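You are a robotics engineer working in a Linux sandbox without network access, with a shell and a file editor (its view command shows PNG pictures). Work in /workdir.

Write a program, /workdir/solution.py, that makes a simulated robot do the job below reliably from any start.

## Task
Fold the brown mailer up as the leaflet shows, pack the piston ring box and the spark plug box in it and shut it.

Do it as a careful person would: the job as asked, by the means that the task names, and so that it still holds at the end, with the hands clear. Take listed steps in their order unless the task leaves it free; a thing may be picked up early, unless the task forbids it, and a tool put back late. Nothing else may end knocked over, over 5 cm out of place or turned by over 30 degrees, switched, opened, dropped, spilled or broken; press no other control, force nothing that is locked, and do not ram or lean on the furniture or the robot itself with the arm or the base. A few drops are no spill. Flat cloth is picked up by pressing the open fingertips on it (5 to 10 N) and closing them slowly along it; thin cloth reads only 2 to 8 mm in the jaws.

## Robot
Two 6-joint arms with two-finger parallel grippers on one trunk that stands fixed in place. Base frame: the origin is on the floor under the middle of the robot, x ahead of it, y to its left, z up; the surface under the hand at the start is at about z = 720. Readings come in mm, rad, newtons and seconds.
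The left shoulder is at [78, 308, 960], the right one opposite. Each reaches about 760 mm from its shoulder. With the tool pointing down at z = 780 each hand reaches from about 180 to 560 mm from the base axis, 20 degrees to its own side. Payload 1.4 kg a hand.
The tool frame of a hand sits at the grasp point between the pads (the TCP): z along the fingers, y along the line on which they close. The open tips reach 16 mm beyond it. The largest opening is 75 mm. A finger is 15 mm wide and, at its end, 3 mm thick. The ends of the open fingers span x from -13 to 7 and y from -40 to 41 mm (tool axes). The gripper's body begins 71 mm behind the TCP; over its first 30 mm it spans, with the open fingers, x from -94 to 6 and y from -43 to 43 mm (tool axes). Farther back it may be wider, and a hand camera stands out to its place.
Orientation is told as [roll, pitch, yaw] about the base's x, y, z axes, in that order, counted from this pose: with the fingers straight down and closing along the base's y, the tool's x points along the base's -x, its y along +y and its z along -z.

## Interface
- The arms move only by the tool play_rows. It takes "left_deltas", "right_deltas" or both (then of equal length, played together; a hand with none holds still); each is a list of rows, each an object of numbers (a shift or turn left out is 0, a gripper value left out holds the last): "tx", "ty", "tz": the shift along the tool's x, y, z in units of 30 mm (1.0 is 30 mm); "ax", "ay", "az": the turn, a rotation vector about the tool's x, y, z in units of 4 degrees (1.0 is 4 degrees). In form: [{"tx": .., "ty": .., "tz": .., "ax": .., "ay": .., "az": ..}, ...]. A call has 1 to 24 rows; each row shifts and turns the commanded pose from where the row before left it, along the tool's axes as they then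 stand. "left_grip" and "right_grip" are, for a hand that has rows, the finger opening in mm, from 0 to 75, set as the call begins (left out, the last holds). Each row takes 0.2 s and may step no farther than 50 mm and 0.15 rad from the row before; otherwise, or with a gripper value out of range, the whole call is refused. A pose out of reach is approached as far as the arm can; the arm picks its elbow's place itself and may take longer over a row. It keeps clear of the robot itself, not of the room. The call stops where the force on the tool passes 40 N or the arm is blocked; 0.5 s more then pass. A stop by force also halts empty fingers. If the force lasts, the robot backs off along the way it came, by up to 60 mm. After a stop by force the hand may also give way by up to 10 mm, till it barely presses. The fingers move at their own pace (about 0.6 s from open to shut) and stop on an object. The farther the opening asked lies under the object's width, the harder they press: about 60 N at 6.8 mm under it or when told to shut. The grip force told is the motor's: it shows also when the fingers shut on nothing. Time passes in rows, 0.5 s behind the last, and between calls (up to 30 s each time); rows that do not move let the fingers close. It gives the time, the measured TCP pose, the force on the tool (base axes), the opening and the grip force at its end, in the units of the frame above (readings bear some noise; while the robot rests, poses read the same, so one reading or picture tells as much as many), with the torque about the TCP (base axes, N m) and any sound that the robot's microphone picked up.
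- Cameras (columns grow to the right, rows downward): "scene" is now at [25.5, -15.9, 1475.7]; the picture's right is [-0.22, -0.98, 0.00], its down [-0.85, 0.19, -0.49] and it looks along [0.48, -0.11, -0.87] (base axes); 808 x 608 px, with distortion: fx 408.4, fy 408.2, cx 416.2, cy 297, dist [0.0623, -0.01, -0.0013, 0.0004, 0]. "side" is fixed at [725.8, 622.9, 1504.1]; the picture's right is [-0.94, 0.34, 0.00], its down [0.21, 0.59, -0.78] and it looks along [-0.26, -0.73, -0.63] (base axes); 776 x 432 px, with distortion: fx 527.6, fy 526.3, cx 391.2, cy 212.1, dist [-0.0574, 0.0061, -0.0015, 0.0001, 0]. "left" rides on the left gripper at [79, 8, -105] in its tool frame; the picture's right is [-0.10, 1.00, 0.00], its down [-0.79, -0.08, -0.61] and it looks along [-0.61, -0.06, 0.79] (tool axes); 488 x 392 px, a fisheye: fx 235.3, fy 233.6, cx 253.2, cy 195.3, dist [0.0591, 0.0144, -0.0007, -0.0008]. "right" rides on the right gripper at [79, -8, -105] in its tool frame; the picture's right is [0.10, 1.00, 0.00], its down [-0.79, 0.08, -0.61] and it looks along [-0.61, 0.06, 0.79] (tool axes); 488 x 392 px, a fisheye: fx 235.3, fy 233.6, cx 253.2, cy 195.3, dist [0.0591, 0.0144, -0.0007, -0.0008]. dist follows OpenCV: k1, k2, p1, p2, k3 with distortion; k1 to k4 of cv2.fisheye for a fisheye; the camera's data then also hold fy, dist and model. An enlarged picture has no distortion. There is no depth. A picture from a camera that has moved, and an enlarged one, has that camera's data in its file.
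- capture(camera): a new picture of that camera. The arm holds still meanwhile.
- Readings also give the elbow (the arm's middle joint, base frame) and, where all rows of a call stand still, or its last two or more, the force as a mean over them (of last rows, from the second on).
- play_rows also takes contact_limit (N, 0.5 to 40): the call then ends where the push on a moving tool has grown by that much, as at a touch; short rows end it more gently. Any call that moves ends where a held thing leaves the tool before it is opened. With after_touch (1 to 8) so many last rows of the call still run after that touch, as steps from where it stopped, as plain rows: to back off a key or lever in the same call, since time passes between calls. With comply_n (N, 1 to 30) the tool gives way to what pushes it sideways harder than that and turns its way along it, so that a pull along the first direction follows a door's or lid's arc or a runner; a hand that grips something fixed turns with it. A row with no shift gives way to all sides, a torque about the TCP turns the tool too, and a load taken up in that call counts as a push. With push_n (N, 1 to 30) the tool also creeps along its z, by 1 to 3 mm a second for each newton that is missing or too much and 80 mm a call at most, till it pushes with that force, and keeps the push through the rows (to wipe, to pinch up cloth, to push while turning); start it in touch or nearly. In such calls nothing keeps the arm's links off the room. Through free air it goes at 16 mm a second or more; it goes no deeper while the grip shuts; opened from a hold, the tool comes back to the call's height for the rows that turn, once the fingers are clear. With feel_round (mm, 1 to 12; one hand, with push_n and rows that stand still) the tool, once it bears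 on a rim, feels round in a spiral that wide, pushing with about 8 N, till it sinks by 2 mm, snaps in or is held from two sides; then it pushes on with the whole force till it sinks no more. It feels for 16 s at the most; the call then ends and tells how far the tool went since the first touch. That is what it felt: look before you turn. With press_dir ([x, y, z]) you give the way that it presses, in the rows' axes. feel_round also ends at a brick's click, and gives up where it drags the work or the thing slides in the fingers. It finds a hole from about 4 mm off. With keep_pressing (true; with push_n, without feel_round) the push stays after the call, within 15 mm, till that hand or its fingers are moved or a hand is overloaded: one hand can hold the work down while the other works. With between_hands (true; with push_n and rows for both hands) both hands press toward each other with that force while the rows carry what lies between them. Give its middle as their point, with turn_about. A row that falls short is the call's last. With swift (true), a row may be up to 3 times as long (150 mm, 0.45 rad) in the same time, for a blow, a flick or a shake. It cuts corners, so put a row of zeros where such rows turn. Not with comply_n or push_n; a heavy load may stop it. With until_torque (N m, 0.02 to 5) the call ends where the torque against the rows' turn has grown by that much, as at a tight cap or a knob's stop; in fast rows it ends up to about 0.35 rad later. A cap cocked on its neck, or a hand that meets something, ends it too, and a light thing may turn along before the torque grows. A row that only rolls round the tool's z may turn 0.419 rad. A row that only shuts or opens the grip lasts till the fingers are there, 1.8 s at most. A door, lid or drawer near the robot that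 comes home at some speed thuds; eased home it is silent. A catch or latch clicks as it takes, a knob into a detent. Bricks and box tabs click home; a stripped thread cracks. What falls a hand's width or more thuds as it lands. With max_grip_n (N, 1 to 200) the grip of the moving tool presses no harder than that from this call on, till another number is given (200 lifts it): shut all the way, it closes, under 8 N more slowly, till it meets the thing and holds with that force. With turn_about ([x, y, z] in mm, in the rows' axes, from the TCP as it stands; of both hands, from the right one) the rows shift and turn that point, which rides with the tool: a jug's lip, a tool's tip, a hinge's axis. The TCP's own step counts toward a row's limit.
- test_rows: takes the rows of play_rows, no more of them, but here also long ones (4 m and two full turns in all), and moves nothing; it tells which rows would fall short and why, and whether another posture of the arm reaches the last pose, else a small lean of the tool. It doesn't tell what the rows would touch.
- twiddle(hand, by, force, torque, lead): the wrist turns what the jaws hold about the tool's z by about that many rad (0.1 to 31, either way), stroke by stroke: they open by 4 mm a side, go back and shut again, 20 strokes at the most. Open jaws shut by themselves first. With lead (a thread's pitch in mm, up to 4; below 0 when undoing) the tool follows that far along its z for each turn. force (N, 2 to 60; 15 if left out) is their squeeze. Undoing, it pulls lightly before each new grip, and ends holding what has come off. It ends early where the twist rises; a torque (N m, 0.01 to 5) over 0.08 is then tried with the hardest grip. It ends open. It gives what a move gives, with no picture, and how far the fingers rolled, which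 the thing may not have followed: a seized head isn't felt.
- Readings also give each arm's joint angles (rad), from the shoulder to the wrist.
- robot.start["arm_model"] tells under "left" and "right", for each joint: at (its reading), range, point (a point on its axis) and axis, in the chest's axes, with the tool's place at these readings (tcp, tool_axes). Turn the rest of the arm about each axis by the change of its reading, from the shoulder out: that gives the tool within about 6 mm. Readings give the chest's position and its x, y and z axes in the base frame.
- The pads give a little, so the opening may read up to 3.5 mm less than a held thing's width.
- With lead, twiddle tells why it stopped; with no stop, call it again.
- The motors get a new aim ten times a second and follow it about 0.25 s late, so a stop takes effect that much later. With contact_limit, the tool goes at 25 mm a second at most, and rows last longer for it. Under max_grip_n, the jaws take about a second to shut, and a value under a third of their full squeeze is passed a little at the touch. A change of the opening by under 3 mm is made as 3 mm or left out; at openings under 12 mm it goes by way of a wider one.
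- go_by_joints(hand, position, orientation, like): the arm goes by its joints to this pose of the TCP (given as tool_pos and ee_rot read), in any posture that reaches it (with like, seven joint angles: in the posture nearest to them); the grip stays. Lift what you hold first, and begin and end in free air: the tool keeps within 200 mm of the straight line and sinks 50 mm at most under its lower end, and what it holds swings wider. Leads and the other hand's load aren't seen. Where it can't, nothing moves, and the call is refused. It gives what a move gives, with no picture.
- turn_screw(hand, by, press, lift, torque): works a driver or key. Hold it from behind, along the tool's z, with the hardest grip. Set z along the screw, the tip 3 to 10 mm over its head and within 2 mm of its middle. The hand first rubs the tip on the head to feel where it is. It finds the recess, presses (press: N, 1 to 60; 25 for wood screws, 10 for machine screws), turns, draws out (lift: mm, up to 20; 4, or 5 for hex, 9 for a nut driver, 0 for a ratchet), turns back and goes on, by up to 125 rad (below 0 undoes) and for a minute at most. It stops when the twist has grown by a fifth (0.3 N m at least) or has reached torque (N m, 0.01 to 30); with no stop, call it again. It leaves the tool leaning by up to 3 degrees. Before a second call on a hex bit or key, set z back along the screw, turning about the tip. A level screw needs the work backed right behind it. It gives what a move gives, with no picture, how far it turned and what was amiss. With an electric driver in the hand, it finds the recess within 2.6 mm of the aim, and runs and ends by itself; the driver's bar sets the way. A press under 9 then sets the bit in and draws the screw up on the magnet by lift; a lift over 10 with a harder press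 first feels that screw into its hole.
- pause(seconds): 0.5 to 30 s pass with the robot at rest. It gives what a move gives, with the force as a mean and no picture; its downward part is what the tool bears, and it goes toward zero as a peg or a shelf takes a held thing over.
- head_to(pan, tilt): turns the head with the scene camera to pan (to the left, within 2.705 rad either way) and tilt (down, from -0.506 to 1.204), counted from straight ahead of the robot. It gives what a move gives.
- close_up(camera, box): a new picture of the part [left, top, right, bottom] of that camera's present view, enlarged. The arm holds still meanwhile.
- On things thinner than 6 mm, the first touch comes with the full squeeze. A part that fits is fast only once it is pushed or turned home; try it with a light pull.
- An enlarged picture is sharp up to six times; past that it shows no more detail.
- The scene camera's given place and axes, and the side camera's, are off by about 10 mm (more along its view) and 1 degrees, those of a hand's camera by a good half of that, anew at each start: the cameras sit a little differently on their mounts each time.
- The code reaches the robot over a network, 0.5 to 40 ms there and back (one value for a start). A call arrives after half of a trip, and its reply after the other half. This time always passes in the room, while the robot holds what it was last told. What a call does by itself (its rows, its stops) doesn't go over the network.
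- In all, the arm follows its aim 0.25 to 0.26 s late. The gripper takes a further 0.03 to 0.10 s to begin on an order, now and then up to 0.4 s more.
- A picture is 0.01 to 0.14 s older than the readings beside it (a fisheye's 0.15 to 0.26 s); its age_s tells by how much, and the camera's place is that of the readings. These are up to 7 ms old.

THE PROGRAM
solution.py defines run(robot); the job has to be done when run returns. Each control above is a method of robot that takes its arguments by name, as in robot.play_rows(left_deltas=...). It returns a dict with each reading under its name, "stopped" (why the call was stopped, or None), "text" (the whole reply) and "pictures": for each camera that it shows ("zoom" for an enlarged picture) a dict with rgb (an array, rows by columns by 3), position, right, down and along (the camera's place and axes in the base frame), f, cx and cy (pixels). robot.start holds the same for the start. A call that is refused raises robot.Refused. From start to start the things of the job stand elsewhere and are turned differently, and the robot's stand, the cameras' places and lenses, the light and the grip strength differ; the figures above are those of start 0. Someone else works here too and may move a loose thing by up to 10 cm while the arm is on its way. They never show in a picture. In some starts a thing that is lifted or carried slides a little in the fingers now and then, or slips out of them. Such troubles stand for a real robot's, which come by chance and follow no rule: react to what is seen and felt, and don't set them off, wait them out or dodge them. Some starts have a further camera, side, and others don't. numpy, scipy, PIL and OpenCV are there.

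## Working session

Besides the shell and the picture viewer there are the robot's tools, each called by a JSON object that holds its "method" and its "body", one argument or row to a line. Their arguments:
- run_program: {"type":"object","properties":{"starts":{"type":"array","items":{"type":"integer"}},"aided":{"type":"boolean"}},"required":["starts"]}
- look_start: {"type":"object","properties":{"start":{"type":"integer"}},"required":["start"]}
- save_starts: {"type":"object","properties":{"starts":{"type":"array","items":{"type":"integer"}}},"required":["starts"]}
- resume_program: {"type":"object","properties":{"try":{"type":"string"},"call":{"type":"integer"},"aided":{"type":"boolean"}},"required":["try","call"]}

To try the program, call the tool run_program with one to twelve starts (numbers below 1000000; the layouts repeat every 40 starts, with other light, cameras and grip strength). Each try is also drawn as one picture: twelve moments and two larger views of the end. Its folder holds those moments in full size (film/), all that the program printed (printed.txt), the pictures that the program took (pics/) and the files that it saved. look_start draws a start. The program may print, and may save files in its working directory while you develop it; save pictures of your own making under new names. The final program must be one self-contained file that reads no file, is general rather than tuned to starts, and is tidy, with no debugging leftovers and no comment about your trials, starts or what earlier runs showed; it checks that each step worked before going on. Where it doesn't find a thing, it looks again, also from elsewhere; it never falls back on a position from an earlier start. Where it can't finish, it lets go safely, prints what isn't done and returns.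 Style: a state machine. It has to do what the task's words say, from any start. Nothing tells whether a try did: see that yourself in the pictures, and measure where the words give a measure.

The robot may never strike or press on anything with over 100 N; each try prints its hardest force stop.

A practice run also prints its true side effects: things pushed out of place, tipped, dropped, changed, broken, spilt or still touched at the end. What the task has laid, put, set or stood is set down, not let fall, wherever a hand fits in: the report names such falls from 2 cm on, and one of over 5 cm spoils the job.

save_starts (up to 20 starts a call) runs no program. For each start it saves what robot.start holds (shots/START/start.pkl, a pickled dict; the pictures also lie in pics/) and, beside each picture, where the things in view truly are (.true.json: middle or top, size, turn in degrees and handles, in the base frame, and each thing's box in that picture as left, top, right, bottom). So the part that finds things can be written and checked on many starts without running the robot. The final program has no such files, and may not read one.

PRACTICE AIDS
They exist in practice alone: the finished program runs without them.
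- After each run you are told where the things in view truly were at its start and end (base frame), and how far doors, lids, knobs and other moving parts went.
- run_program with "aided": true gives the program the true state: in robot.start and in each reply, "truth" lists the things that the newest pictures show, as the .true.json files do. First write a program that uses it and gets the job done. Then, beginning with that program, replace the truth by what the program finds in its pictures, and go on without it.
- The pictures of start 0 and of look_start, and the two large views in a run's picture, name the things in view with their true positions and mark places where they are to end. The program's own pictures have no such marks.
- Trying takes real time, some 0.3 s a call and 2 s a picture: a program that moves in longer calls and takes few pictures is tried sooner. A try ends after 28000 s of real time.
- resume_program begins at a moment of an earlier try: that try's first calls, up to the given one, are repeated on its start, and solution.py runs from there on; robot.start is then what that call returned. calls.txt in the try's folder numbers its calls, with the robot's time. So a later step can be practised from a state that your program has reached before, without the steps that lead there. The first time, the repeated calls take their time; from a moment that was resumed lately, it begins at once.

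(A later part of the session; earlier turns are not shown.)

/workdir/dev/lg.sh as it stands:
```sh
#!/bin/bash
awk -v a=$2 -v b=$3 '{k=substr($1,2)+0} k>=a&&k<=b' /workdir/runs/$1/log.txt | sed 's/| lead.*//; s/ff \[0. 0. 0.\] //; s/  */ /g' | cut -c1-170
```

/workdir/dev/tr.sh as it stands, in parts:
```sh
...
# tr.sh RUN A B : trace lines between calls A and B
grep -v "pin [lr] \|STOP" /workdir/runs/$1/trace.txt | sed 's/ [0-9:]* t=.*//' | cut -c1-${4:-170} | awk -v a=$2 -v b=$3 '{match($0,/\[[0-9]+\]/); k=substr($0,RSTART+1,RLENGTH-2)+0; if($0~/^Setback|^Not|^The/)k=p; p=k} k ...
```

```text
truly, at the end (base frame, mm): brown mailer middle [400.0, 10.0, 722.0], turned -87.0 degrees; piston ring box middle [641.0, 222.0, 728.0], turned -8.0 degrees; brown mailer inside top [404.0, 10.0, 723.0], turned -87.0 degrees; spark plug box middle [635.0, 313.0, 730.0], turned -178.0 degrees; lapping stick middle [385.0, -405.0, 729.0], turned -127.0 degrees; wire brush middle [297.0, -509.0, 740.0], turned -60.0 degrees; spark plug middle [142.0, -533.0, 728.0], turned -85.0 degrees; piston middle [453.0, -566.0, 743.0], turned -105.0 degrees; brown mailer right inner wall middle [408.0, -170.0, 722.0], turned to 0.1 degrees (shut 90.0, open 0.0); brown mailer left inner wall middle [392.0, 190.0, 722.0], turned to 0.1 degrees (shut 90.0, open 0.0); head nut middle [228.0, -688.0, 729.0], turned -135.0 degrees; steel rinsing cup middle [396.0, -693.0, 758.0], turned -135.0 degrees; brown mailer right wall top middle [406.0, -138.0, 722.0], turned to -0.0 degrees (shut 90.0, open 0.0); brown mailer left wall top middle [393.0, 158.0, 722.0], turned to 0.3 degrees (shut 90.0, open 0.0); copper washer middle [258.0, -718.0, 725.0], turned -135.0 degrees; head nut middle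 [211.0, -711.0, 729.0], turned -118.0 degrees
truly, parts that move: brown mailer back wall turns from 90 (shut) to 0 (open) degrees: -0 at the start, -0 to 86 on the way, 44.1 at the end; brown mailer lid turns from 90 (shut) to 0 (open) degrees: -0 at the start, -0.8 to 0.1 on the way, -0.5 at the end; brown mailer right lid wing turns from 90 (shut) to 0 (open) degrees: 0 at the start, 0 to 0 on the way, 0 at the end; brown mailer right back ear turns from 90 (shut) to 0 (open) degrees: 0 at the start, 0 to 0.1 on the way, 0.1 at the end; brown mailer tuck flap turns from 90 (shut) to 0 (open) degrees: -0 at the start, -0 to -0 on the way, 0 at the end; brown mailer right outer wall turns from 90 (shut) to 0 (open) degrees: -0 at the start, -0 to 0.8 on the way, 0.5 at the end; brown mailer left lid wing turns from 90 (shut) to 0 (open) degrees: 0 at the start, 0 to 0 on the way, -0 at the end; brown mailer left back ear turns from 90 (shut) to 0 (open) degrees: 0 at the start, 0 to 53.5 on the way, 23.8 at the end
[140] Setback in back_wall: stopped in row 7 (right hand): the force on the tool passed its limit at 40 N (the readings are from after the stop); the commanded pose is now the measured one
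[167] Setback in back_wall: a row fell short
[169] Setback in recover: a row fell short
[171] Setback in recover: a row fell short
Not done: back wall, front wall, left ears, right ears, right side, left side, pack, tuck flap, first wing, second wing, shut
END 180 recover 18:54:37 cpu=25

start 7: the program ran to its end; ended at 1066 s after 542 calls; force stops 0; side effects: none; picture: runs/079_start7/film.png
truly, at the start (base frame, mm): brown mailer middle [415.0, -280.0, 721.0], turned -115.0 degrees; piston ring box middle [567.0, 3.0, 728.0], turned 123.0 degrees; brown mailer inside top [418.0, -281.0, 723.0], turned -115.0 degrees; spark plug box middle [585.0, -164.0, 730.0], turned -34.0 degrees; brown mailer front wall middle [342.0, -246.0, 721.0], turned to 0.0 degrees (shut 90.0, open 0.0); brown mailer right front ear middle [299.0, -341.0, 721.0], turned to -0.0 degrees (shut 90.0, open 0.0); brown mailer left front ear middle [388.0, -152.0, 721.0], turned to -0.0 degrees (shut 90.0, open 0.0); brown mailer right outer wall middle [366.0, -384.0, 721.0], turned to -0.0 degrees (shut 90.0, open 0.0); brown mailer right wall top middle [352.0, -414.0, 721.0], turned to -0.0 degrees (shut 90.0, open 0.0); brown mailer left outer wall middle [463.0, -175.0, 721.0], turned to -0.0 degrees (shut 90.0, open 0.0); brown mailer right inner wall middle [338.0, -443.0, 721.0], turned to -0.0 degrees (shut 90.0, open 0.0); brown mailer back wall middle [487.0, -314.0, 721.0], turned to -0.0 degrees (shut 90.0, open 0.0); brown mailer left wall top middle [477.0, -145.0, 721.0], turned to -0.0 degrees (shut 90.0, open 0.0); brown mailer right back ear middle [441.0, -408.0, 721.0], turned to 0.0 degrees (shut 90.0, open 0.0); brown mailer left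 back ear middle [530.0, -218.0, 721.0], turned to 0.0 degrees (shut 90.0, open 0.0); brown mailer left inner wall middle [491.0, -116.0, 721.0], turned to -0.0 degrees (shut 90.0, open 0.0)
truly, at the end (base frame, mm): brown mailer middle [412.0, -112.0, 721.0], turned -93.0 degrees; piston ring box middle [418.0, -85.0, 731.0], turned 172.0 degrees; brown mailer inside top [416.0, -112.0, 723.0], turned -93.0 degrees; spark plug box middle [414.0, -141.0, 733.0], turned -6.0 degrees; lapping stick middle [385.0, -546.0, 729.0], turned -127.0 degrees; wire brush middle [297.0, -651.0, 740.0], turned -60.0 degrees; brown mailer right wall top middle [407.0, -195.0, 781.0], turned to 81.3 degrees (shut 90.0, open 0.0); brown mailer right front ear middle [379.0, -193.0, 750.0], turned to 89.4 degrees (shut 90.0, open 0.0); brown mailer right outer wall middle [407.0, -198.0, 751.0], turned to 89.6 degrees (shut 90.0, open 0.0); brown mailer right inner wall middle [408.0, -191.0, 753.0], turned to 98.0 degrees (shut 90.0, open 0.0); brown mailer right lid wing middle [409.0, -187.0, 757.0], turned to 89.0 degrees (shut 90.0, open 0.0); spark plug middle [142.0, -675.0, 728.0], turned -85.0 degrees; brown mailer right back ear middle [435.0, -196.0, 749.0], turned to 89.4 degrees (shut 90.0, open 0.0); brown mailer front wall middle [361.0, -109.0, 751.0], turned to 89.2 degrees (shut 90.0, open 0.0); brown mailer tuck flap middle [364.0, -110.0, 750.0], turned to 88.1 degrees (shut 90.0, open 0.0); brown mailer lid middle [412.0, -112.0, 778.0], turned to 91.5 degrees (shut 90.0, open 0.0)
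truly, parts that move: brown mailer front wall turns from 90 (shut) to 0 (open) degrees: 0 at the start, 0 to 138.4 on the way, 89.2 at the end; brown mailer right front ear turns from 90 (shut) to 0 (open) degrees: -0 at the start, -5 to 155.6 on the way, 89.4 at the end; brown mailer left front ear turns from 90 (shut) to 0 (open) degrees: -0 at the start, -6.2 to 147.8 on the way, 89.4 at the end; brown mailer right outer wall turns from 90 (shut) to 0 (open) degrees: -0 at the start, -2.8 to 90.5 on the way, 89.6 at the end; brown mailer right wall top turns from 90 (shut) to 0 (open) degrees: -0 at the start, -0.3 to 98.2 on the way, 81.3 at the end; brown mailer left outer wall turns from 90 (shut) to 0 (open) degrees: -0 at the start, -0.5 to 90.4 on the way, 89.6 at the end; brown mailer right inner wall turns from 90 (shut) to 0 (open) degrees: -0 at the start, -0.2 to 111.1 on the way, 98 at the end; brown mailer back wall turns from 90 (shut) to 0 (open) degrees: -0 at the start, -0 to 145.8 on the way, 91.2 at the end
[522] Setback in shut: the mailer has moved
The mailer is folded, packed and shut.
END 542 done 19:17:24 cpu=68

start 10: the program ran to its end; ended at 321 s after 194 calls; force stops 0; side effects: none; picture: runs/079_start10/film.png
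truly, at the start (base frame, mm): brown mailer middle [351.0, -81.0, 721.0], turned -117.0 degrees; piston ring box middle [640.0, -15.0, 728.0], turned 131.0 degrees; brown mailer inside top [355.0, -83.0, 723.0], turned -117.0 degrees; spark plug box middle [558.0, 60.0, 730.0], turned -14.0 degrees; brown mailer left front ear middle [328.0, 47.0, 721.0], turned to -0.0 degrees (shut 90.0, open 0.0); brown mailer right outer wall middle [299.0, -184.0, 721.0], turned to -0.0 degrees (shut 90.0, open 0.0); brown mailer right front ear middle [234.0, -139.0, 721.0], turned to -0.0 degrees (shut 90.0, open 0.0); brown mailer right wall top middle [284.0, -214.0, 721.0], turned to -0.0 degrees (shut 90.0, open 0.0); brown mailer front wall middle [280.0, -45.0, 721.0], turned to 0.0 degrees (shut 90.0, open 0.0); brown mailer right back ear middle [374.0, -210.0, 721.0], turned to 0.0 degrees (shut 90.0, open 0.0); brown mailer right inner wall middle [270.0, -242.0, 721.0], turned to -0.0 degrees (shut 90.0, open 0.0); brown mailer back wall middle [423.0, -118.0, 721.0], turned to -0.0 degrees (shut 90.0, open 0.0); brown mailer left outer wall middle [403.0, 22.0, 721.0], turned to -0.0 degrees (shut 90.0, open 0.0); brown mailer left wall top middle [418.0, 51.0, 721.0], turned to -0.0 degrees (shut 90.0, open 0.0); brown mailer left inner wall middle [433.0, 80.0, 721.0], turned to -0.0 degrees (shut 90.0, open 0.0); brown mailer right lid wing middle [449.0, -239.0, 721.0], turned to 0.0 degrees (shut 90.0, open 0.0)
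truly, at the end (base frame, mm): brown mailer middle [257.0, -207.0, 721.0], turned -13.0 degrees; piston ring box middle [640.0, 182.0, 728.0], turned 167.0 degrees; brown mailer inside top [257.0, -203.0, 723.0], turned -13.0 degrees; spark plug box middle [637.0, 271.0, 730.0], turned -5.0 degrees; lapping stick middle [421.0, -440.0, 729.0], turned -127.0 degrees; brown mailer right front ear middle [341.0, -307.0, 722.0], turned to 1.4 degrees (shut 90.0, open 0.0); wire brush middle [332.0, -544.0, 740.0], turned -60.0 degrees; brown mailer front wall middle [239.0, -285.0, 722.0], turned to 0.8 degrees (shut 90.0, open 0.0); spark plug middle [177.0, -569.0, 728.0], turned -85.0 degrees; brown mailer right outer wall middle [369.0, -233.0, 722.0], turned to 0.0 degrees (shut 90.0, open 0.0); brown mailer right wall top middle [401.0, -241.0, 722.0], turned to 0.4 degrees (shut 90.0, open 0.0); brown mailer left front ear middle [137.0, -260.0, 722.0], turned to 0.1 degrees (shut 90.0, open 0.0); brown mailer right inner wall middle [432.0, -248.0, 722.0], turned to 0.3 degrees (shut 90.0, open 0.0); piston middle [488.0, -601.0, 743.0], turned -105.0 degrees; brown mailer right back ear middle [374.0, -162.0, 741.0], turned to -1.5 degrees (shut 90.0, open 0.0); brown mailer back wall middle [273.0, -137.0, 742.0], turned to 44.8 degrees (shut 90.0, open 0.0)
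truly, parts that move: brown mailer left front ear turns from 90 (shut) to 0 (open) degrees: -0 at the start, -0 to 0.1 on the way, 0.1 at the end; brown mailer right outer wall turns from 90 (shut) to 0 (open) degrees: -0 at the start, -0 to 1.8 on the way, 0 at the end; brown mailer right front ear turns from 90 (shut) to 0 (open) degrees: -0 at the start, -0 to 1.6 on the way, 1.4 at the end; brown mailer right wall top turns from 90 (shut) to 0 (open) degrees: -0 at the start, -0.1 to 0.4 on the way, 0.4 at the end; brown mailer front wall turns from 90 (shut) to 0 (open) degrees: 0 at the start, 0 to 0.9 on the way, 0.8 at the end; brown mailer right back ear turns from 90 (shut) to 0 (open) degrees: 0 at the start, -2.7 to 0.2 on the way, -1.5 at the end; brown mailer right inner wall turns from 90 (shut) to 0 (open) degrees: -0 at the start, -0 to 0.3 on the way, 0.3 at the end; brown mailer back wall turns from 90 (shut) to 0 (open) degrees: -0 at the start, -0 to 88.4 on the way, 44.8 at the end
[162] Setback in back_wall: a row fell short
[174] Setback in drag: the left hand cannot reach [ 373. -232.  765.]
[183] Setback in drag: the left hand cannot reach [ 373. -232.  765.]
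[190] Setback in drag: the left hand cannot reach [ 373. -232.  765.]
Not done: back wall, front wall, left ears, right ears, right side, left side, pack, tuck flap, first wing, second wing, shut
END 194 drag 18:54:31 cpu=35

start 13: the program ran to its end; ended at 1535 s after 823 calls; force stops 1, the hardest at 40 N; side effects: none; picture: runs/079_start13/film.png
truly, at the start (base frame, mm): brown mailer middle [364.0, -98.0, 721.0], turned -151.0 degrees; piston ring box middle [641.0, 46.0, 728.0], turned -96.0 degrees; brown mailer inside top [366.0, -101.0, 723.0], turned -151.0 degrees; spark plug box middle [447.0, 148.0, 730.0], turned -146.0 degrees; brown mailer left front ear middle [417.0, 22.0, 721.0], turned to -0.0 degrees (shut 90.0, open 0.0); brown mailer front wall middle [325.0, -28.0, 721.0], turned to 0.0 degrees (shut 90.0, open 0.0); brown mailer right outer wall middle [264.0, -155.0, 721.0], turned to -0.0 degrees (shut 90.0, open 0.0); brown mailer right wall top middle [235.0, -171.0, 721.0], turned to -0.0 degrees (shut 90.0, open 0.0); brown mailer right back ear middle [312.0, -218.0, 721.0], turned to 0.0 degrees (shut 90.0, open 0.0); brown mailer right front ear middle [235.0, -81.0, 721.0], turned to -0.0 degrees (shut 90.0, open 0.0); brown mailer left outer wall middle [465.0, -41.0, 721.0], turned to -0.0 degrees (shut 90.0, open 0.0); brown mailer right inner wall middle [207.0, -186.0, 721.0], turned to -0.0 degrees (shut 90.0, open 0.0); brown mailer left wall top middle [494.0, -25.0, 721.0], turned to -0.0 degrees (shut 90.0, open 0.0); brown mailer back wall middle [404.0, -168.0, 721.0], turned to -0.0 degrees (shut 90.0, open 0.0); brown mailer left inner wall middle [521.0, -9.0, 721.0], turned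 to -0.0 degrees (shut 90.0, open 0.0); brown mailer right lid wing middle [359.0, -283.0, 721.0], turned to 0.0 degrees (shut 90.0, open 0.0)
truly, at the end (base frame, mm): brown mailer middle [410.0, 21.0, 721.0], turned -91.0 degrees; piston ring box middle [423.0, 40.0, 731.0], turned 180.0 degrees; brown mailer inside top [414.0, 21.0, 723.0], turned -91.0 degrees; spark plug box middle [639.0, 307.0, 730.0], turned -179.0 degrees; lapping stick middle [385.0, -405.0, 729.0], turned -127.0 degrees; wire brush middle [297.0, -509.0, 740.0], turned -60.0 degrees; spark plug middle [142.0, -533.0, 728.0], turned -85.0 degrees; piston middle [453.0, -566.0, 743.0], turned -105.0 degrees; steel rinsing cup middle [396.0, -693.0, 758.0], turned -135.0 degrees; head nut middle [229.0, -688.0, 729.0], turned -135.0 degrees; copper washer middle [258.0, -718.0, 725.0], turned -135.0 degrees; head nut middle [211.0, -711.0, 729.0], turned -118.0 degrees; brown mailer left lid wing middle [464.0, 116.0, 830.0], turned to 0.0 degrees (shut 90.0, open 0.0); brown mailer left wall top middle [411.0, 103.0, 781.0], turned to 80.6 degrees (shut 90.0, open 0.0); brown mailer left front ear middle [382.0, 104.0, 750.0], turned to 89.4 degrees (shut 90.0, open 0.0); brown mailer left outer wall middle [411.0, 107.0, 751.0], turned to 89.6 degrees (shut 90.0, open 0.0)
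truly, parts that move: brown mailer left front ear turns from 90 (shut) to 0 (open) degrees: -0 at the start, -9.1 to 150.2 on the way, 89.4 at the end; brown mailer front wall turns from 90 (shut) to 0 (open) degrees: 0 at the start, 0 to 140.3 on the way, 89.3 at the end; brown mailer right outer wall turns from 90 (shut) to 0 (open) degrees: -0 at the start, -0.1 to 90.4 on the way, 89.6 at the end; brown mailer right wall top turns from 90 (shut) to 0 (open) degrees: -0 at the start, -0.2 to 99 on the way, 82 at the end; brown mailer right back ear turns from 90 (shut) to 0 (open) degrees: 0 at the start, -23.7 to 146.1 on the way, 89.4 at the end; brown mailer right front ear turns from 90 (shut) to 0 (open) degrees: -0 at the start, -7.8 to 149.7 on the way, 89.4 at the end; brown mailer left outer wall turns from 90 (shut) to 0 (open) degrees: -0 at the start, -4.1 to 90.4 on the way, 89.6 at the end; brown mailer right inner wall turns from 90 (shut) to 0 (open) degrees: -0 at the start, -0 to 112.1 on the way, 97.2 at the end
[263] Setback in front_wall: the front wall springs back
[437] Setback in drag: the mailer does not get to its place
[565] Setback in left_ears: the mailer has wandered off
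[783] Setback in pack: stopped in row 2 (left hand): the force on the tool passed its limit at 40 N (the readings are from after the stop); the commanded pose is now the measured one
[795] Setback in park: the piston ring box is not where it was
[806] Setback in park: the piston ring box is not where it was
[817] Setback in park: the piston ring box is not where it was
Not done: pack, tuck flap, first wing, second wing, shut
END 823 park 19:25:43 cpu=126

start 16: the program ran to its end; ended at 1209 s after 617 calls; force stops 0; side effects: none; picture: runs/079_start16/film.png
truly, at the start (base frame, mm): brown mailer middle [329.0, -86.0, 721.0], turned -112.0 degrees; piston ring box middle [495.0, 162.0, 728.0], turned 86.0 degrees; brown mailer inside top [332.0, -88.0, 723.0], turned -112.0 degrees; spark plug box middle [677.0, 36.0, 730.0], turned 4.0 degrees; brown mailer back wall middle [403.0, -116.0, 721.0], turned to -0.0 degrees (shut 90.0, open 0.0); brown mailer right back ear middle [363.0, -212.0, 721.0], turned to 0.0 degrees (shut 90.0, open 0.0); brown mailer right outer wall middle [286.0, -194.0, 721.0], turned to -0.0 degrees (shut 90.0, open 0.0); brown mailer lid middle [476.0, -145.0, 721.0], turned to -0.0 degrees (shut 90.0, open 0.0); brown mailer right lid wing middle [440.0, -234.0, 721.0], turned to 0.0 degrees (shut 90.0, open 0.0); brown mailer right wall top middle [274.0, -224.0, 721.0], turned to -0.0 degrees (shut 90.0, open 0.0); brown mailer front wall middle [254.0, -57.0, 721.0], turned to 0.0 degrees (shut 90.0, open 0.0); brown mailer left back ear middle [440.0, -18.0, 721.0], turned to 0.0 degrees (shut 90.0, open 0.0); brown mailer right front ear middle [217.0, -154.0, 721.0], turned to -0.0 degrees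 (shut 90.0, open 0.0); brown mailer right inner wall middle [262.0, -254.0, 721.0], turned to -0.0 degrees (shut 90.0, open 0.0); brown mailer left outer wall middle [371.0, 21.0, 721.0], turned to -0.0 degrees (shut 90.0, open 0.0); brown mailer left lid wing middle [511.0, -56.0, 721.0], turned to 0.0 degrees (shut 90.0, open 0.0)
truly, at the end (base frame, mm): brown mailer middle [494.0, -45.0, 721.0], turned -102.0 degrees; piston ring box middle [494.0, -17.0, 731.0], turned 164.0 degrees; brown mailer inside top [498.0, -46.0, 723.0], turned -102.0 degrees; spark plug box middle [487.0, -74.0, 733.0], turned -15.0 degrees; wire brush middle [297.0, -509.0, 740.0], turned -60.0 degrees; lapping stick middle [385.0, -405.0, 729.0], turned -127.0 degrees; spark plug middle [142.0, -533.0, 728.0], turned -85.0 degrees; piston middle [453.0, -566.0, 743.0], turned -105.0 degrees; head nut middle [228.0, -688.0, 729.0], turned -135.0 degrees; steel rinsing cup middle [396.0, -693.0, 758.0], turned -135.0 degrees; head nut middle [211.0, -711.0, 729.0], turned -118.0 degrees; copper washer middle [258.0, -718.0, 725.0], turned -135.0 degrees; steel nut dish middle [212.0, -735.0, 732.0], turned -130.0 degrees; copper washer middle [242.0, -741.0, 725.0], turned -135.0 degrees; brown mailer right wall top middle [476.0, -126.0, 781.0], turned to 81.9 degrees (shut 90.0, open 0.0); brown mailer right front ear middle [448.0, -120.0, 750.0], turned to 89.4 degrees (shut 90.0, open 0.0)
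truly, parts that move: brown mailer back wall turns from 90 (shut) to 0 (open) degrees: -0 at the start, -0 to 146.8 on the way, 91.2 at the end; brown mailer right back ear turns from 90 (shut) to 0 (open) degrees: 0 at the start, -24.7 to 148.6 on the way, 89.4 at the end; brown mailer right outer wall turns from 90 (shut) to 0 (open) degrees: -0 at the start, -0 to 90.4 on the way, 89.6 at the end; brown mailer lid turns from 90 (shut) to 0 (open) degrees: -0 at the start, -3.3 to 91.5 on the way, 91.5 at the end; brown mailer right lid wing turns from 90 (shut) to 0 (open) degrees: 0 at the start, -1.1 to 149 on the way, 89 at the end; brown mailer right wall top turns from 90 (shut) to 0 (open) degrees: -0 at the start, -0.2 to 99 on the way, 81.9 at the end; brown mailer front wall turns from 90 (shut) to 0 (open) degrees: 0 at the start, 0 to 135.4 on the way, 89.2 at the end; brown mailer left back ear turns from 90 (shut) to 0 (open) degrees: 0 at the start, -25 to 149.3 on the way, 89.4 at the end
[151] Setback in back_wall: the back wall springs back
[561] Setback in shut: the mailer has moved
[577] Setback in drag: the left hand is held up
[593] Setback in drag: the left hand is held up
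[609] Setback in drag: the left hand is held up
Not done: shut
END 617 drag 19:21:11 cpu=91

start 19: the program ran to its end; ended at 701 s after 420 calls; force stops 0; side effects: none; picture: runs/079_start19/film.png
truly, at the start (base frame, mm): brown mailer middle [387.0, -256.0, 721.0], turned -118.0 degrees; piston ring box middle [646.0, 19.0, 728.0], turned -141.0 degrees; brown mailer inside top [391.0, -258.0, 723.0], turned -118.0 degrees; spark plug box middle [574.0, -75.0, 730.0], turned 121.0 degrees; brown mailer front wall middle [316.0, -219.0, 721.0], turned to 0.0 degrees (shut 90.0, open 0.0); brown mailer right front ear middle [269.0, -312.0, 721.0], turned to -0.0 degrees (shut 90.0, open 0.0); brown mailer right outer wall middle [333.0, -358.0, 721.0], turned to -0.0 degrees (shut 90.0, open 0.0); brown mailer right wall top middle [318.0, -387.0, 721.0], turned to -0.0 degrees (shut 90.0, open 0.0); brown mailer left front ear middle [366.0, -127.0, 721.0], turned to -0.0 degrees (shut 90.0, open 0.0); brown mailer right inner wall middle [303.0, -415.0, 721.0], turned to -0.0 degrees (shut 90.0, open 0.0); brown mailer back wall middle [458.0, -293.0, 721.0], turned to -0.0 degrees (shut 90.0, open 0.0); brown mailer right back ear middle [408.0, -385.0, 721.0], turned to 0.0 degrees (shut 90.0, open 0.0); brown mailer left outer wall middle [441.0, -154.0, 721.0], turned to -0.0 degrees (shut 90.0, open 0.0); brown mailer left wall top middle [456.0, -125.0, 721.0], turned to -0.0 degrees (shut 90.0, open 0.0); brown mailer left back ear middle [505.0, -200.0, 721.0], turned to 0.0 degrees (shut 90.0, open 0.0); brown mailer left inner wall middle [471.0, -96.0, 721.0], turned to -0.0 degrees (shut 90.0, open 0.0)
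truly, at the end (base frame, mm): brown mailer middle [419.0, -69.0, 722.0], turned -59.0 degrees; piston ring box middle [521.0, 91.0, 728.0], turned 156.0 degrees; brown mailer inside top [423.0, -67.0, 723.0], turned -59.0 degrees; spark plug box middle [636.0, 212.0, 730.0], turned 171.0 degrees; lapping stick middle [420.0, -511.0, 729.0], turned -127.0 degrees; wire brush middle [332.0, -615.0, 740.0], turned -60.0 degrees; spark plug middle [177.0, -639.0, 728.0], turned -85.0 degrees; brown mailer right front ear middle [410.0, -196.0, 736.0], turned to -1.1 degrees (shut 90.0, open 0.0); brown mailer right inner wall middle [512.0, -223.0, 722.0], turned to 0.3 degrees (shut 90.0, open 0.0); brown mailer right wall top middle [496.0, -196.0, 722.0], turned to 0.9 degrees (shut 90.0, open 0.0); piston middle [488.0, -672.0, 743.0], turned -105.0 degrees; brown mailer front wall middle [355.0, -107.0, 737.0], turned to 33.1 degrees (shut 90.0, open 0.0); brown mailer right outer wall middle [479.0, -168.0, 722.0], turned to 0.2 degrees (shut 90.0, open 0.0); brown mailer left inner wall middle [326.0, 86.0, 720.0], turned to -1.5 degrees (shut 90.0, open 0.0); brown mailer left lid wing middle [442.0, 57.0, 824.0], turned to -0.3 degrees (shut 90.0, open 0.0); brown mailer right lid wing middle [541.0, -107.0, 824.0], turned to 0.0 degrees (shut 90.0, open 0.0)
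truly, parts that move: brown mailer front wall turns from 90 (shut) to 0 (open) degrees: 0 at the start, 0 to 68.3 on the way, 33.1 at the end; brown mailer right front ear turns from 90 (shut) to 0 (open) degrees: -0 at the start, -1.2 to 0.4 on the way, -1.1 at the end; brown mailer right outer wall turns from 90 (shut) to 0 (open) degrees: -0 at the start, -3.4 to 2.9 on the way, 0.2 at the end; brown mailer right wall top turns from 90 (shut) to 0 (open) degrees: -0 at the start, -0.3 to 1.7 on the way, 0.9 at the end; brown mailer left front ear turns from 90 (shut) to 0 (open) degrees: -0 at the start, -5.1 to 49.7 on the way, 6.2 at the end; brown mailer right inner wall turns from 90 (shut) to 0 (open) degrees: -0 at the start, -0 to 0.8 on the way, 0.3 at the end; brown mailer back wall turns from 90 (shut) to 0 (open) degrees: -0 at the start, -0 to 146.3 on the way, 72.4 at the end; brown mailer right back ear turns from 90 (shut) to 0 (open) degrees: 0 at the start, -24.7 to 56.6 on the way, -3.2 at the end
[190] Setback in back_wall: the back wall springs back
[286] Setback in front_wall: a row fell short
[288] Setback in recover: a row fell short
[408] Setback in park: the piston ring box is not to be seen
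[416] Setback in recover: the piston ring box is not to be seen
Not done: front wall, left ears, right ears, right side, left side, pack, tuck flap, first wing, second wing, shut
END 420 recover 19:02:35 cpu=54

start 27: the program ran to its end; ended at 1339 s after 707 calls; force stops 1, the hardest at 45 N; side effects: none; picture: runs/079_start27/film.png
truly, at the start (base frame, mm): brown mailer middle [390.0, -79.0, 721.0], turned -153.0 degrees; piston ring box middle [425.0, 147.0, 728.0], turned 74.0 degrees; brown mailer inside top [392.0, -83.0, 723.0], turned -153.0 degrees; spark plug box middle [317.0, 111.0, 730.0], turned -105.0 degrees; brown mailer right outer wall middle [287.0, -132.0, 721.0], turned to -0.0 degrees (shut 90.0, open 0.0); brown mailer right wall top middle [258.0, -147.0, 721.0], turned to -0.0 degrees (shut 90.0, open 0.0); brown mailer right front ear middle [261.0, -57.0, 721.0], turned to -0.0 degrees (shut 90.0, open 0.0); brown mailer right back ear middle [333.0, -197.0, 721.0], turned to 0.0 degrees (shut 90.0, open 0.0); brown mailer right inner wall middle [229.0, -162.0, 721.0], turned to -0.0 degrees (shut 90.0, open 0.0); brown mailer front wall middle [353.0, -8.0, 721.0], turned to 0.0 degrees (shut 90.0, open 0.0); brown mailer back wall middle [426.0, -150.0, 721.0], turned to -0.0 degrees (shut 90.0, open 0.0); brown mailer right lid wing middle [377.0, -264.0, 721.0], turned to 0.0 degrees (shut 90.0, open 0.0); brown mailer lid middle [462.0, -220.0, 721.0], turned to -0.0 degrees (shut 90.0, open 0.0); brown mailer left front ear middle [447.0, 39.0, 721.0], turned to -0.0 degrees (shut 90.0, open 0.0); brown mailer left outer wall middle [492.0, -26.0, 721.0], turned to -0.0 degrees (shut 90.0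, open 0.0); brown mailer left back ear middle [519.0, -101.0, 721.0], turned to 0.0 degrees (shut 90.0, open 0.0)
truly, at the end (base frame, mm): brown mailer middle [398.0, 13.0, 721.0], turned -91.0 degrees; piston ring box middle [408.0, 42.0, 731.0], turned 173.0 degrees; brown mailer inside top [402.0, 13.0, 723.0], turned -91.0 degrees; spark plug box middle [399.0, -14.0, 733.0], turned -4.0 degrees; lapping stick middle [314.0, -405.0, 729.0], turned -127.0 degrees; wire brush middle [226.0, -509.0, 740.0], turned -60.0 degrees; piston middle [382.0, -566.0, 743.0], turned -105.0 degrees; spark plug middle [71.0, -533.0, 728.0], turned -85.0 degrees; steel rinsing cup middle [325.0, -693.0, 758.0], turned -135.0 degrees; head nut middle [158.0, -688.0, 729.0], turned -135.0 degrees; leaflet middle [639.0, -441.0, 974.0], turned -135.0 degrees; copper washer middle [187.0, -718.0, 725.0], turned -135.0 degrees; brown mailer left wall top middle [400.0, 96.0, 781.0], turned to 81.0 degrees (shut 90.0, open 0.0); head nut middle [140.0, -711.0, 729.0], turned -118.0 degrees; brown mailer left front ear middle [371.0, 96.0, 750.0], turned to 89.4 degrees (shut 90.0, open 0.0); brown mailer left outer wall middle [400.0, 99.0, 751.0], turned to 89.6 degrees (shut 90.0, open 0.0)
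truly, parts that move: brown mailer right outer wall turns from 90 (shut) to 0 (open) degrees: -0 at the start, -0 to 90.4 on the way, 89.6 at the end; brown mailer right wall top turns from 90 (shut) to 0 (open) degrees: -0 at the start, -0.2 to 99.2 on the way, 82 at the end; brown mailer right front ear turns from 90 (shut) to 0 (open) degrees: -0 at the start, -7.8 to 151.4 on the way, 89.4 at the end; brown mailer right back ear turns from 90 (shut) to 0 (open) degrees: 0 at the start, -25.5 to 152.4 on the way, 89.4 at the end; brown mailer right inner wall turns from 90 (shut) to 0 (open) degrees: -0 at the start, -0 to 111.9 on the way, 97.2 at the end; brown mailer front wall turns from 90 (shut) to 0 (open) degrees: 0 at the start, 0 to 140.3 on the way, 89.2 at the end; brown mailer back wall turns from 90 (shut) to 0 (open) degrees: -0 at the start, -0 to 147.1 on the way, 91.2 at the end; brown mailer right lid wing turns from 90 (shut) to 0 (open) degrees: 0 at the start, -0.2 to 149.3 on the way, 89 at the end
[135] Setback in back_wall: stopped in row 1 (right hand): the force on the tool passed its limit at 45 N (the readings are from after the stop); the commanded pose is now the measured one
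[247] Setback in front_wall: the front wall springs back
[482] Setback in left_side: the tab does not click
The mailer is folded, packed and shut.
END 707 done 19:27:26 cpu=84
```

```bash
cd /workdir; for s in 9 29 1 4 10 16 19 27; do echo "--- $s"; awk '/== .* back_wall/{f=1} f{print} /Setback/{if(f)exit}' runs/079_start$s/trace.txt | sed 's/ [0-9:]* t=.*//' | grep -v " pin " | cut -c1-175; done
```

```text
--- 9
== [87] back_wall
[103] LOOK 0.95 box 403,-33,0 -92 t0 | lbe=10
[114] LOOK 0.95 box 403,-33,0 -92 t0 | lbe=26
   [123] STOP stopped in row 16 (left hand): the held thing left the tool; the commanded pose is now the measured one
[129] LOOK 0.91 box 397,-36,1 -91 t0 | B=45 lbe=26
   [146] pushed l goal [-45.   17.9  36.5] miss [20.2 47.2 23.8] F [-1.3 -2.3  1.3] gap 0.0 36.3
[147] peek pushed box 397,-36,0 -92 t0 | lbe=26
[150] LOOK 0.92 box 397,-36,1 -92 t0 | B=37[34] lbe=26[-12]
   [158] pushed l goal [-45.   17.9  36.5] miss [26.1 58.7 27.9] F [-1.2 -2.1  1.6] gap 0.0 36.0
[159] peek pushed box 265,-102,1 -44 t0 | B=46 lbe=26
[162] LOOK 0.01 box 265,-102,1 -44 t0 | B=45[70] lbe=26[-12]
[162] LOOK 0.07 box 265,-102,1 -44 t0 | B=45[70] lbe=26[-12]
[163] LOOK 0.78 box 265,-102,1 -44 t0 | B=45 lbe=26[-12]
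Setback in back_wall: the back wall springs back
--- 29
== [100] back_wall
[116] LOOK 0.95 box 400,16,0 -92 t0 | lbe=12
   [125] STOP stopped in row 16 (left hand): the held thing left the tool; the commanded pose is now the measured one
[131] LOOK 0.95 box 393,8,0 -89 t0 | B=46 lbe=17
   [147] pushed l goal [-45.   17.9  36.5] miss [12.5 39.9 18.1] F [ 0.1 -0.6 -0.2] gap 0.0 41.2
[148] peek pushed box 307,-51,16 -67 t17 | B=26 lbe=13
[151] LOOK 0.05 box 311,-47,19 -70 t21 | B=33[73] lbe=12[-5]
[151] LOOK 0.06 box 311,-47,19 -70 t21 | B=33[73] lbe=12[-5]
[152] LOOK 0.50 box 311,-47,18 -70 t20 | F=1[16] B=33[67] lbe=12[3]
[154] sight l 0.09 corr [-0.5 -0.3 -1.5]
[155] LOOK 0.44 box 310,-47,17 -70 t19 | F=1[16] B=33[67] lbe=12[3]
[155] LOOK 0.49 box 310,-47,17 -70 t19 | F=1[16] B=33[67] lbe=12[3]
[156] LOOK 0.56 box 310,-47,16 -70 t18 | F=1[15] B=33[63] lid=0[-6] tf=0[16] lbe=12[5]
[156] sight l 0.05 corr [0.1 1.  0.9]
   [161] pushed l goal [-45.   17.9  36.5] miss [42.  42.7 25.3] F [-0.1 -0.5  0.9] gap 0.0 41.2
[162] peek pushed box 307,-48,1 -70 t0 | B=35 lbe=12
[165] LOOK 0.33 box 308,-49,0 -70 t0 | F=1[15] B=35[81] lid=0[-6] tf=0[16] lbe=12[5]
[165] LOOK 0.93 box 308,-49,0 -70 t0 | B=35[37] lid=0[-6] tf=0[14] lbe=12 rbe=0[-8]
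Setback in back_wall: the back wall springs back
--- 1
== [120] back_wall
[136] LOOK 0.95 box 391,10,0 -94 t0 | lbe=10
[147] LOOK 0.95 box 391,10,0 -94 t0 | lbe=24
   [155] TEXT left hand out of reach, approached as far as the arm can: row 1 (row 1: the arm can't take that pose from this posture; short by 0.0 mm and 0.052 rad)
Setback in back_wall: a row fell short
--- 4
== [109] back_wall
[126] LOOK 0.95 box 400,13,0 -91 t0 | lbe=10
[134] LOOK 0.95 box 400,13,0 -91 t0 | lbe=24
   [140] STOP stopped in row 7 (right hand): the force on the tool passed its limit at 40 N (the readings are from after the stop); the commanded pose is now the measured one
Setback in back_wall: stopped in row 7 (right hand): the force on the tool passed its limit at 40 N (the readings are from after the stop); the commanded pose is now the measu
--- 10
== [89] back_wall
[107] LOOK 0.95 box 400,-30,0 -92 t0 | lbe=8
[118] LOOK 0.94 box 400,-30,0 -92 t0 | lbe=28
   [127] STOP stopped in row 16 (left hand): the held thing left the tool; the commanded pose is now the measured one
[133] LOOK 0.95 box 393,-33,0 -92 t0 | B=45 lbe=26
   [150] pushed l goal [-45.   17.9  36.5] miss [19.1 49.1 24.7] F [ 0.5 -0.7  0.4] gap 0.0 39.2
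[151] peek pushed box 284,-129,1 -53 t0 | B=44 lbe=26
[154] LOOK 0.03 box 284,-128,1 -53 t0 | B=46[73] lbe=26[-5] rbe=0[-5]
[154] LOOK 0.03 box 284,-128,1 -53 t0 | B=46[73] lbe=26[-5] rbe=0[-5]
[155] LOOK 0.87 box 284,-128,1 -53 t0 | B=46 lbe=26
[157] sight l 0.84 corr [-8.3 -1.4 -8.3]
   [162] TEXT left hand out of reach, approached as far as the arm can: row 6 (row 6: the arm would meet the robot's body; short by 3.0 mm and 0.017 rad)
Setback in back_wall: a row fell short
--- 16
== [86] back_wall
[102] LOOK 0.95 box 403,3,0 -92 t0 | lbe=14
   [111] STOP stopped in row 16 (left hand): the held thing left the tool; the commanded pose is now the measured one
[117] LOOK 0.95 box 399,-5,0 -89 t0 | B=44 lbe=17
   [133] pushed l goal [-45.   17.9  36.5] miss [17.6 44.3 19.1] F [-2.4 -2.   1.5] gap 0.0 38.3
[134] peek pushed box 330,-48,19 -76 t21 | B=38 lbe=8
[137] LOOK 0.03 box 332,-48,19 -77 t21 | B=37[73] lbe=12[-5] rbe=0[-5]
[137] LOOK 0.08 box 332,-48,19 -77 t21 | B=37[73] lbe=12[-5] rbe=0[-5]
[138] LOOK 0.59 box 331,-48,18 -77 t20 | F=1[17] B=37[70] lid=0[-5] lbe=12[5]
[140] sight l 0.07 corr [ 0.2 -1.5 -1.3]
[141] LOOK 0.53 box 331,-48,17 -77 t18 | F=1[17] B=37[70] lid=0[-5] lbe=12[5]
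[141] LOOK 0.54 box 331,-48,17 -77 t18 | F=1[17] B=37[70] lid=0[-5] lbe=12[5]
[142] LOOK 0.61 box 331,-48,16 -77 t18 | F=1[16] B=37[66] lid=0[-6] tf=0[11] lbe=12[6]
[142] sight l 0.08 corr [ 0.1 -0.6 -0.4]
   [147] pushed l goal [-45.   17.9  36.5] miss [37.5 51.5 25.8] F [-1.5 -1.1  0.8] gap 0.0 39.0
[148] peek pushed box 328,-48,1 -77 t0 | B=38 lbe=12
[151] LOOK 0.32 box 328,-48,1 -77 t0 | F=1[16] B=38[82] lid=0[-6] tf=0[11] lbe=12[6]
[151] LOOK 0.94 box 328,-48,1 -77 t0 | B=38[40] lid=0[-7] tf=0[15] lbe=12 rbe=0[-6]
Setback in back_wall: the back wall springs back
--- 19
== [117] back_wall
[133] LOOK 0.95 box 411,-102,0 -92 t0 | rbe=8
[144] LOOK 0.95 box 411,-102,0 -92 t0 | rbe=26
   [153] STOP stopped in row 8 (right hand): the held thing left the tool; the commanded pose is now the measured one
   [154] STOP stopped in row 1 (right hand): the held thing left the tool; the commanded pose is now the measured one
[160] LOOK 0.10 box 380,-113,1 -80 t0 | B=42[36] rbe=26[20]
[160] LOOK 0.93 box 380,-113,1 -80 t0 | B=42[50] lid=-1[-14] rbe=26[13]
   [174] pushed l goal [-45.   17.9  36.5] miss [-39.9   1.9 -71.2] F [-0.4 -0.9 -0.1] gap 0.0 40.2
[175] peek pushed box 380,-113,1 -80 t0 | B=42 rbe=26
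[178] LOOK 0.92 box 380,-113,1 -80 t0 | B=42[49] lid=-1[-14] tf=0[9] rbe=26[4]
   [186] pushed l goal [-45.   17.9  36.5] miss [-35.7   8.7 -65.2] F [-3.1 -1.3 -0.3] gap 0.0 40.0
[187] peek pushed box 380,-113,1 -80 t0 | B=42 rbe=26
[190] LOOK 0.93 box 380,-113,1 -80 t0 | B=42[49] lid=-1[-13] tf=0[10] rbe=26[5]
Setback in back_wall: the back wall springs back
--- 27
== [97] back_wall
[113] LOOK 0.95 box 400,5,0 -92 t0 | lbe=6
[124] LOOK 0.94 box 400,5,0 -92 t0 | lbe=24
   [135] STOP stopped in row 1 (right hand): the force on the tool passed its limit at 45 N (the readings are from after the stop); the commanded pose is now the measured one
Setback in back_wall: stopped in row 1 (right hand): the force on the tool passed its limit at 45 N (the readings are from after the stop); the commanded pose is now the measu
```

```bash
cd /workdir; dev/lg.sh 079_start9 116 142; grep -E "^ *(121|122|123|124|125|126)\b" runs/079_start9/calls.txt | cut -c1-400
```

```text
[116] sight l 0.85 corr [0.2 0.8 1.2]
[117] l n2 goal [-136. 79. 4.5] miss [-1.9 1.1 -2.1] rot [-0.5 -0. 0.1] F [-0.8 -1.3 0.6] g 30.0 0.0 
[118] l n1 goal [-136. 79. 4.5] miss [1. 0.9 1.4] rot [ 0.2 -0. 0.1] F [ 1.3 -1.2 1.6] g 30.0 0.1 
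[119] l n1 goal [-136. 79. 4.5] miss [1.1 0.3 0.5] rot [-0.4 -0.2 0.3] F [ 0.3 0.6 -1.6] g 30.0 0.0 
[120] l n1 goal [-136. 79. 4.5] miss [ 0.2 -5.3 -2.6] rot [-0.4 0. -0.7] F [ 0.8 -0.6 0. ] g 30.0 0.0 
[121] l n6 goal [-104.2 79. 15.6] miss [-0.8 4.3 2. ] rot [ 0.4 -0.1 0.1] F [ 1. 0.8 -1.6] g 30.0 0.0 
[122] l n2 goal [-104.2 79. 15.6] miss [-0.5 4.2 2.3] rot [ 0.3 -0.2 0.1] F [-1. -1.1 0. ] g 3.0 5.3 
[123] l n16 goal [-104.2 36.3 29.9] miss [1.7 0.5 4.4] rot [ 3.4 2.9 -3.6] F [ 0. -0.2 -0.2] g 2.2 52.3 
[124] l n1 goal [-104.2 36.3 29.9] miss [ 1.1 -1.1 -0.6] rot [ 0.1 0.6 -0.7] F [-1.9 2.7 -2.6] g 2.2 51.7 
[126] l n8 goal [-104.2 60.1 31.7] miss [-0. -0.7 -2. ] rot [-1.3 -1.2 1. ] F [-0.4 -2.3 1.3] g 7.4 0.1 
[127] l n2 goal [-104.2 60.1 31.7] miss [-0.2 -0.8 -1.5] rot [-1.3 -1.2 0.9] F [-0.8 -1.7 0.7] g 20.4 0.1 
[128] l n4 goal [-139.3 55.1 59.4] miss [-0.3 1.3 1.4] rot [-0.9 -0.9 0.8] F [ 0.7 1.4 -1.6] g 20.4 0.1 
[130] r n8 goal [-3.5 10.4 17.8] miss [ 43.9 -47.3 -87.5] rot [-14.5 -11.1 -0.6] F [-0.9 -0. -0.9] g 0.0 39.9 
[131] l n11 goal [-215. -20. 150.] miss [-0.1 1.6 -1.3] rot [-0.9 -1. 1.1] F [-1.8 -2.2 -0.8] g 20.4 0.1 
[132] r n12 goal [201.7 -0. 24.9] miss [ 50.1 -56.3 -45.8] rot [-14.8 -11.8 -1.4] F [0.5 0.7 1.3] g 65.9 0.0 
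[133] sight r 0.79 corr [-0.8 -0.5 0.9]
[134] r n2 goal [190. -0. 9.8] miss [ 54. -55.4 -47.3] rot [-13.8 -11.8 -1.3] F [ 0.4 -2.1 1.7] g 65.9 0.0 
[135] r n1 goal [190. -0. 9.8] miss [ 44.1 -53.2 -32.2] rot [-12.3 -10.1 -3.5] F [-0.1 -2.2 1.3] g 65.9 0.1 
[136] r n1 goal [190. -0. 9.8] miss [ 44.8 -43.8 -26.8] rot [-10.8 -9.9 -3. ] F [0.5 1. 0.3] g 65.9 0.1 
[137] r n1 goal [190. -0. 9.8] miss [ 45. -44.8 -26.7] rot [-10.9 -9.9 -3. ] F [-0.2 0.1 1. ] g 65.9 0.0 
[138] r n8 goal [190. -0. 2.8] ff [ 0. 0. -18.] miss [ 44.6 -36.7 -10.6] rot [-8.8 -7.3 -1.5] F [1.7 0.2 1.7] g 65.5 0.0 
[139] l n18 goal [-78.4 194. 145.7] miss [-4.1 1.9 -3.9] rot [-1.1 -0.9 0.7] F [ 0.2 -0.1 0.3] g 0.0 36.8 
[140] sight l 0.80 corr [-0.5 -0.1 3.8]
[141] l n3 goal [-52. 208.5 127.9] miss [-4.4 1.1 -5.8] rot [-1.7 -0.9 0.8] F [-1.2 -3.1 0.8] g 0.0 35.9 
[142] l n1 goal [-52. 208.5 127.9] miss [-0.4 0.5 2.2] rot [ 0.6 -0.2 -0. ] F [-0.2 -5.9 -0.1] g 0.0 35.9 
121 190.0 s play_rows
122 191.2 s play_rows
123 195.5 s play_rows
124 196.2 s play_rows
125 201.8 s pause
126 203.9 s play_rows
```

```bash
cd /workdir; dev/lg.sh 079_start19 148 160; echo; dev/lg.sh 079_start4 136 141; echo; dev/lg.sh 079_start27 129 136;  echo; dev/lg.sh 079_start1 150 160; grep -c "STOP" runs/079_start*/trace.txt
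```

```text
[148] r n1 goal [136. 79. 4.5] miss [-1.4 -2.5 -4.3] rot [-0.9 0.1 -0.3] F [-0.6 -2.5 1.1] g 30.0 0.1 
[149] r n1 goal [136. 79. 4.5] miss [ 0.8 -1.2 -2.7] rot [-0.5 0.1 -0.3] F [-1.4 -1.9 2.7] g 30.0 0.1 
[150] r n1 goal [136. 79. 4.5] miss [-0. -5. -1.7] rot [-1.4 -0.2 -0.3] F [-1.6 -2.9 2.9] g 30.0 0.2 
[151] r n6 goal [104.2 79. 15.6] miss [2. 1.4 1.1] rot [ 0.1 -0. 0.1] F [ 0.9 2.4 -1.1] g 30.0 0.1 
[152] r n2 goal [104.2 79. 15.6] miss [1.7 1.5 1.2] rot [0.1 0.1 0.1] F [1.5 2.3 0.6] g 2.9 4.9 
[153] r n16 goal [104.2 36.3 29.9] miss [ 0.7 -27.8 1.4] rot [ 40.7 -16.4 9.6] F [-0.2 0.8 -0.4] g 4.9 10.1 
[154] r n9 goal [104.2 36.3 29.9] miss [ 1.5 -26.5 1.4] rot [ 39.6 -16. 8.6] F [0.6 0.8 1.1] g 2.5 58.5 
[155] r n9 goal [104.2 36.3 29.9] miss [ 5.5 -1. -7.2] rot [-0.1 -1.8 0. ] F [-0.6 1.3 0.1] g 2.3 58.9 
[157] r n8 goal [104.2 60.1 31.7] miss [ 0.2 1.4 -0.1] rot [-0. 0.3 -0.2] F [-0.6 -3.1 1.5] g 7.4 0.1 
[158] r n2 goal [104.2 60.1 31.7] miss [ 0.2 0.9 -0.2] rot [0. 0.3 0. ] F [ 0.1 -0.5 1.6] g 20.5 0.1 
[159] r n4 goal [139.3 55.1 59.4] miss [-1.3 2.3 1.7] rot [0.2 0.2 0.1] F [-1. 1.8 -2.2] g 20.5 0.2 

[136] sight l 0.85 corr [-0.4 0.5 -0.1]
[137] l n2 goal [-136. 79. 4.5] miss [ 0.7 -0.5 0.3] rot [-0.1 -0.3 -0.2] F [-0.3 -1.1 0.7] g 30.0 0.0 
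[138] l n5 goal [-104.2 79. 15.6] miss [-0.2 1.7 1.7] rot [0.1 0.1 0.2] F [ 0.4 0.3 -1. ] g 30.0 0.0 
[139] l n2 goal [-104.2 79. 15.6] miss [-0.2 1.7 1.7] rot [ 0.1 -0. 0.2] F [-0.1 1.8 0. ] g 3.0 5.4 
[140] l n16 goal [-104.2 36.3 29.9] miss [ -0.1 -30.8 3. ] rot [ 51. 21.7 -15.9] F [ 0.9 -2.3 0.6] g 2.2 52.7 
[141] l n2 goal [-103.1 66.9 27.1] miss [ 0.5 -1.5 0.7] rot [-1. -0.1 0.4] F [-0.4 -0.8 1.2] g 22.8 0.1 

[129] l n1 goal [-136. 79. 4.5] miss [0.2 1.9 1.9] rot [ 0.4 -0.2 0. ] F [-0.9 1.2 -1.1] g 30.0 0.0 
[130] l n1 goal [-136. 79. 4.5] miss [-0.2 0.7 -2.1] rot [-0.3 0.1 -0. ] F [-0.8 1.7 -0.4] g 30.0 0.1 
[131] l n5 goal [-104.2 79. 15.6] miss [0.4 4.5 1.3] rot [ 0.9 0.3 -0.1] F [ 0.2 -1.3 -0.4] g 30.0 0.0 
[132] l n2 goal [-104.2 79. 15.6] miss [0.3 4.1 1.3] rot [ 0.7 0.2 -0.1] F [-0.8 2.4 0. ] g 3.0 6.5 
[133] l n16 goal [-104.2 36.3 29.9] miss [3.8 0.6 5.6] rot [ 2.5 1.2 -3. ] F [-0.9 5.4 -6.1] g 2.3 47.9 
[135] l n8 goal [-104.2 60.1 31.7] miss [ 3.8 26.9 4.6] rot [-32.9 -13. 3. ] F [ 0.9 -1. -0.1] g 9.2 3.2 
[136] l n2 goal [-108.7 33.4 26.2] miss [ 0. -0.2 0.1] rot [-0.1 -0.2 0.1] F [-0.5 0.2 0.3] g 29.4 0.3 

[150] l n2 goal [-136. 79. 4.6] miss [-0.2 0.2 -0.7] rot [-0.3 -0.3 -0.1] F [ 0.9 -1.7 1.6] g 29.9 0.0 
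[151] l n5 goal [-104.2 78.9 15.7] miss [-0.6 2.4 1.4] rot [0.4 0.8 0. ] F [-0.1 0.2 0.4] g 29.9 0.1 
[152] l n2 goal [-104.2 78.9 15.7] miss [-0.4 1.9 1.5] rot [ 0.2 0.4 -0.1] F [-0.5 3. 0. ] g 3.1 5.7 
[153] l n16 goal [-104.2 36.3 29.9] miss [ 4.8 -0.2 4.2] rot [ 0.9 -0.3 -1.6] F [ 0.5 3.7 -3.7] g 3.3 10.8 
[155] l n8 goal [-104.2 60.1 31.7] miss [ 5.3 23.9 5. ] rot [-34.1 -14.3 3.9] F [-0.9 0. 0.5] g 9.5 9.7 
[156] l n2 goal [-110.2 36.3 25.9] miss [-0.6 -1.1 -0.6] rot [-0.3 0. 0.1] F [0.4 0. 0.5] g 29.7 0.1 
[157] l n13 goal [-158.2 3.1 73. ] miss [-45.3 -18. 45.8] rot [-34.9 -13.7 4.4] F [ 0.8 -0. -0.4] g 29.5 0.1 
[158] l n2 goal [-114.5 20.6 27.4] miss [ 1.7 -4.5 -6.6] rot [-1.7 0.1 -0.3] F [-0.1 0.5 -0.7] g 49.5 0.0 
[159] l n5 goal [-114.5 20.6 27.4] miss [ 1.6 -4.5 -6.5] rot [-1.8 -0.1 -0.1] F [ 0.2 -0.1 0.3] g 49.5 0.0 
[160] l n2 goal [-116.1 25.2 33.9] miss [ 1.3 -5. -6.1] rot [-1.6 -0.3 -0.4] F [-1.2 0.5 0.8] g 69.3 0.0 
runs/079_start0/trace.txt:0
runs/079_start1/trace.txt:2
runs/079_start10/trace.txt:1
runs/079_start12/trace.txt:0
runs/079_start13/trace.txt:2
runs/079_start16/trace.txt:1
runs/079_start19/trace.txt:4
runs/079_start27/trace.txt:4
runs/079_start29/trace.txt:2
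runs/079_start4/trace.txt:1
runs/079_start7/trace.txt:0
runs/079_start9/trace.txt:2
```

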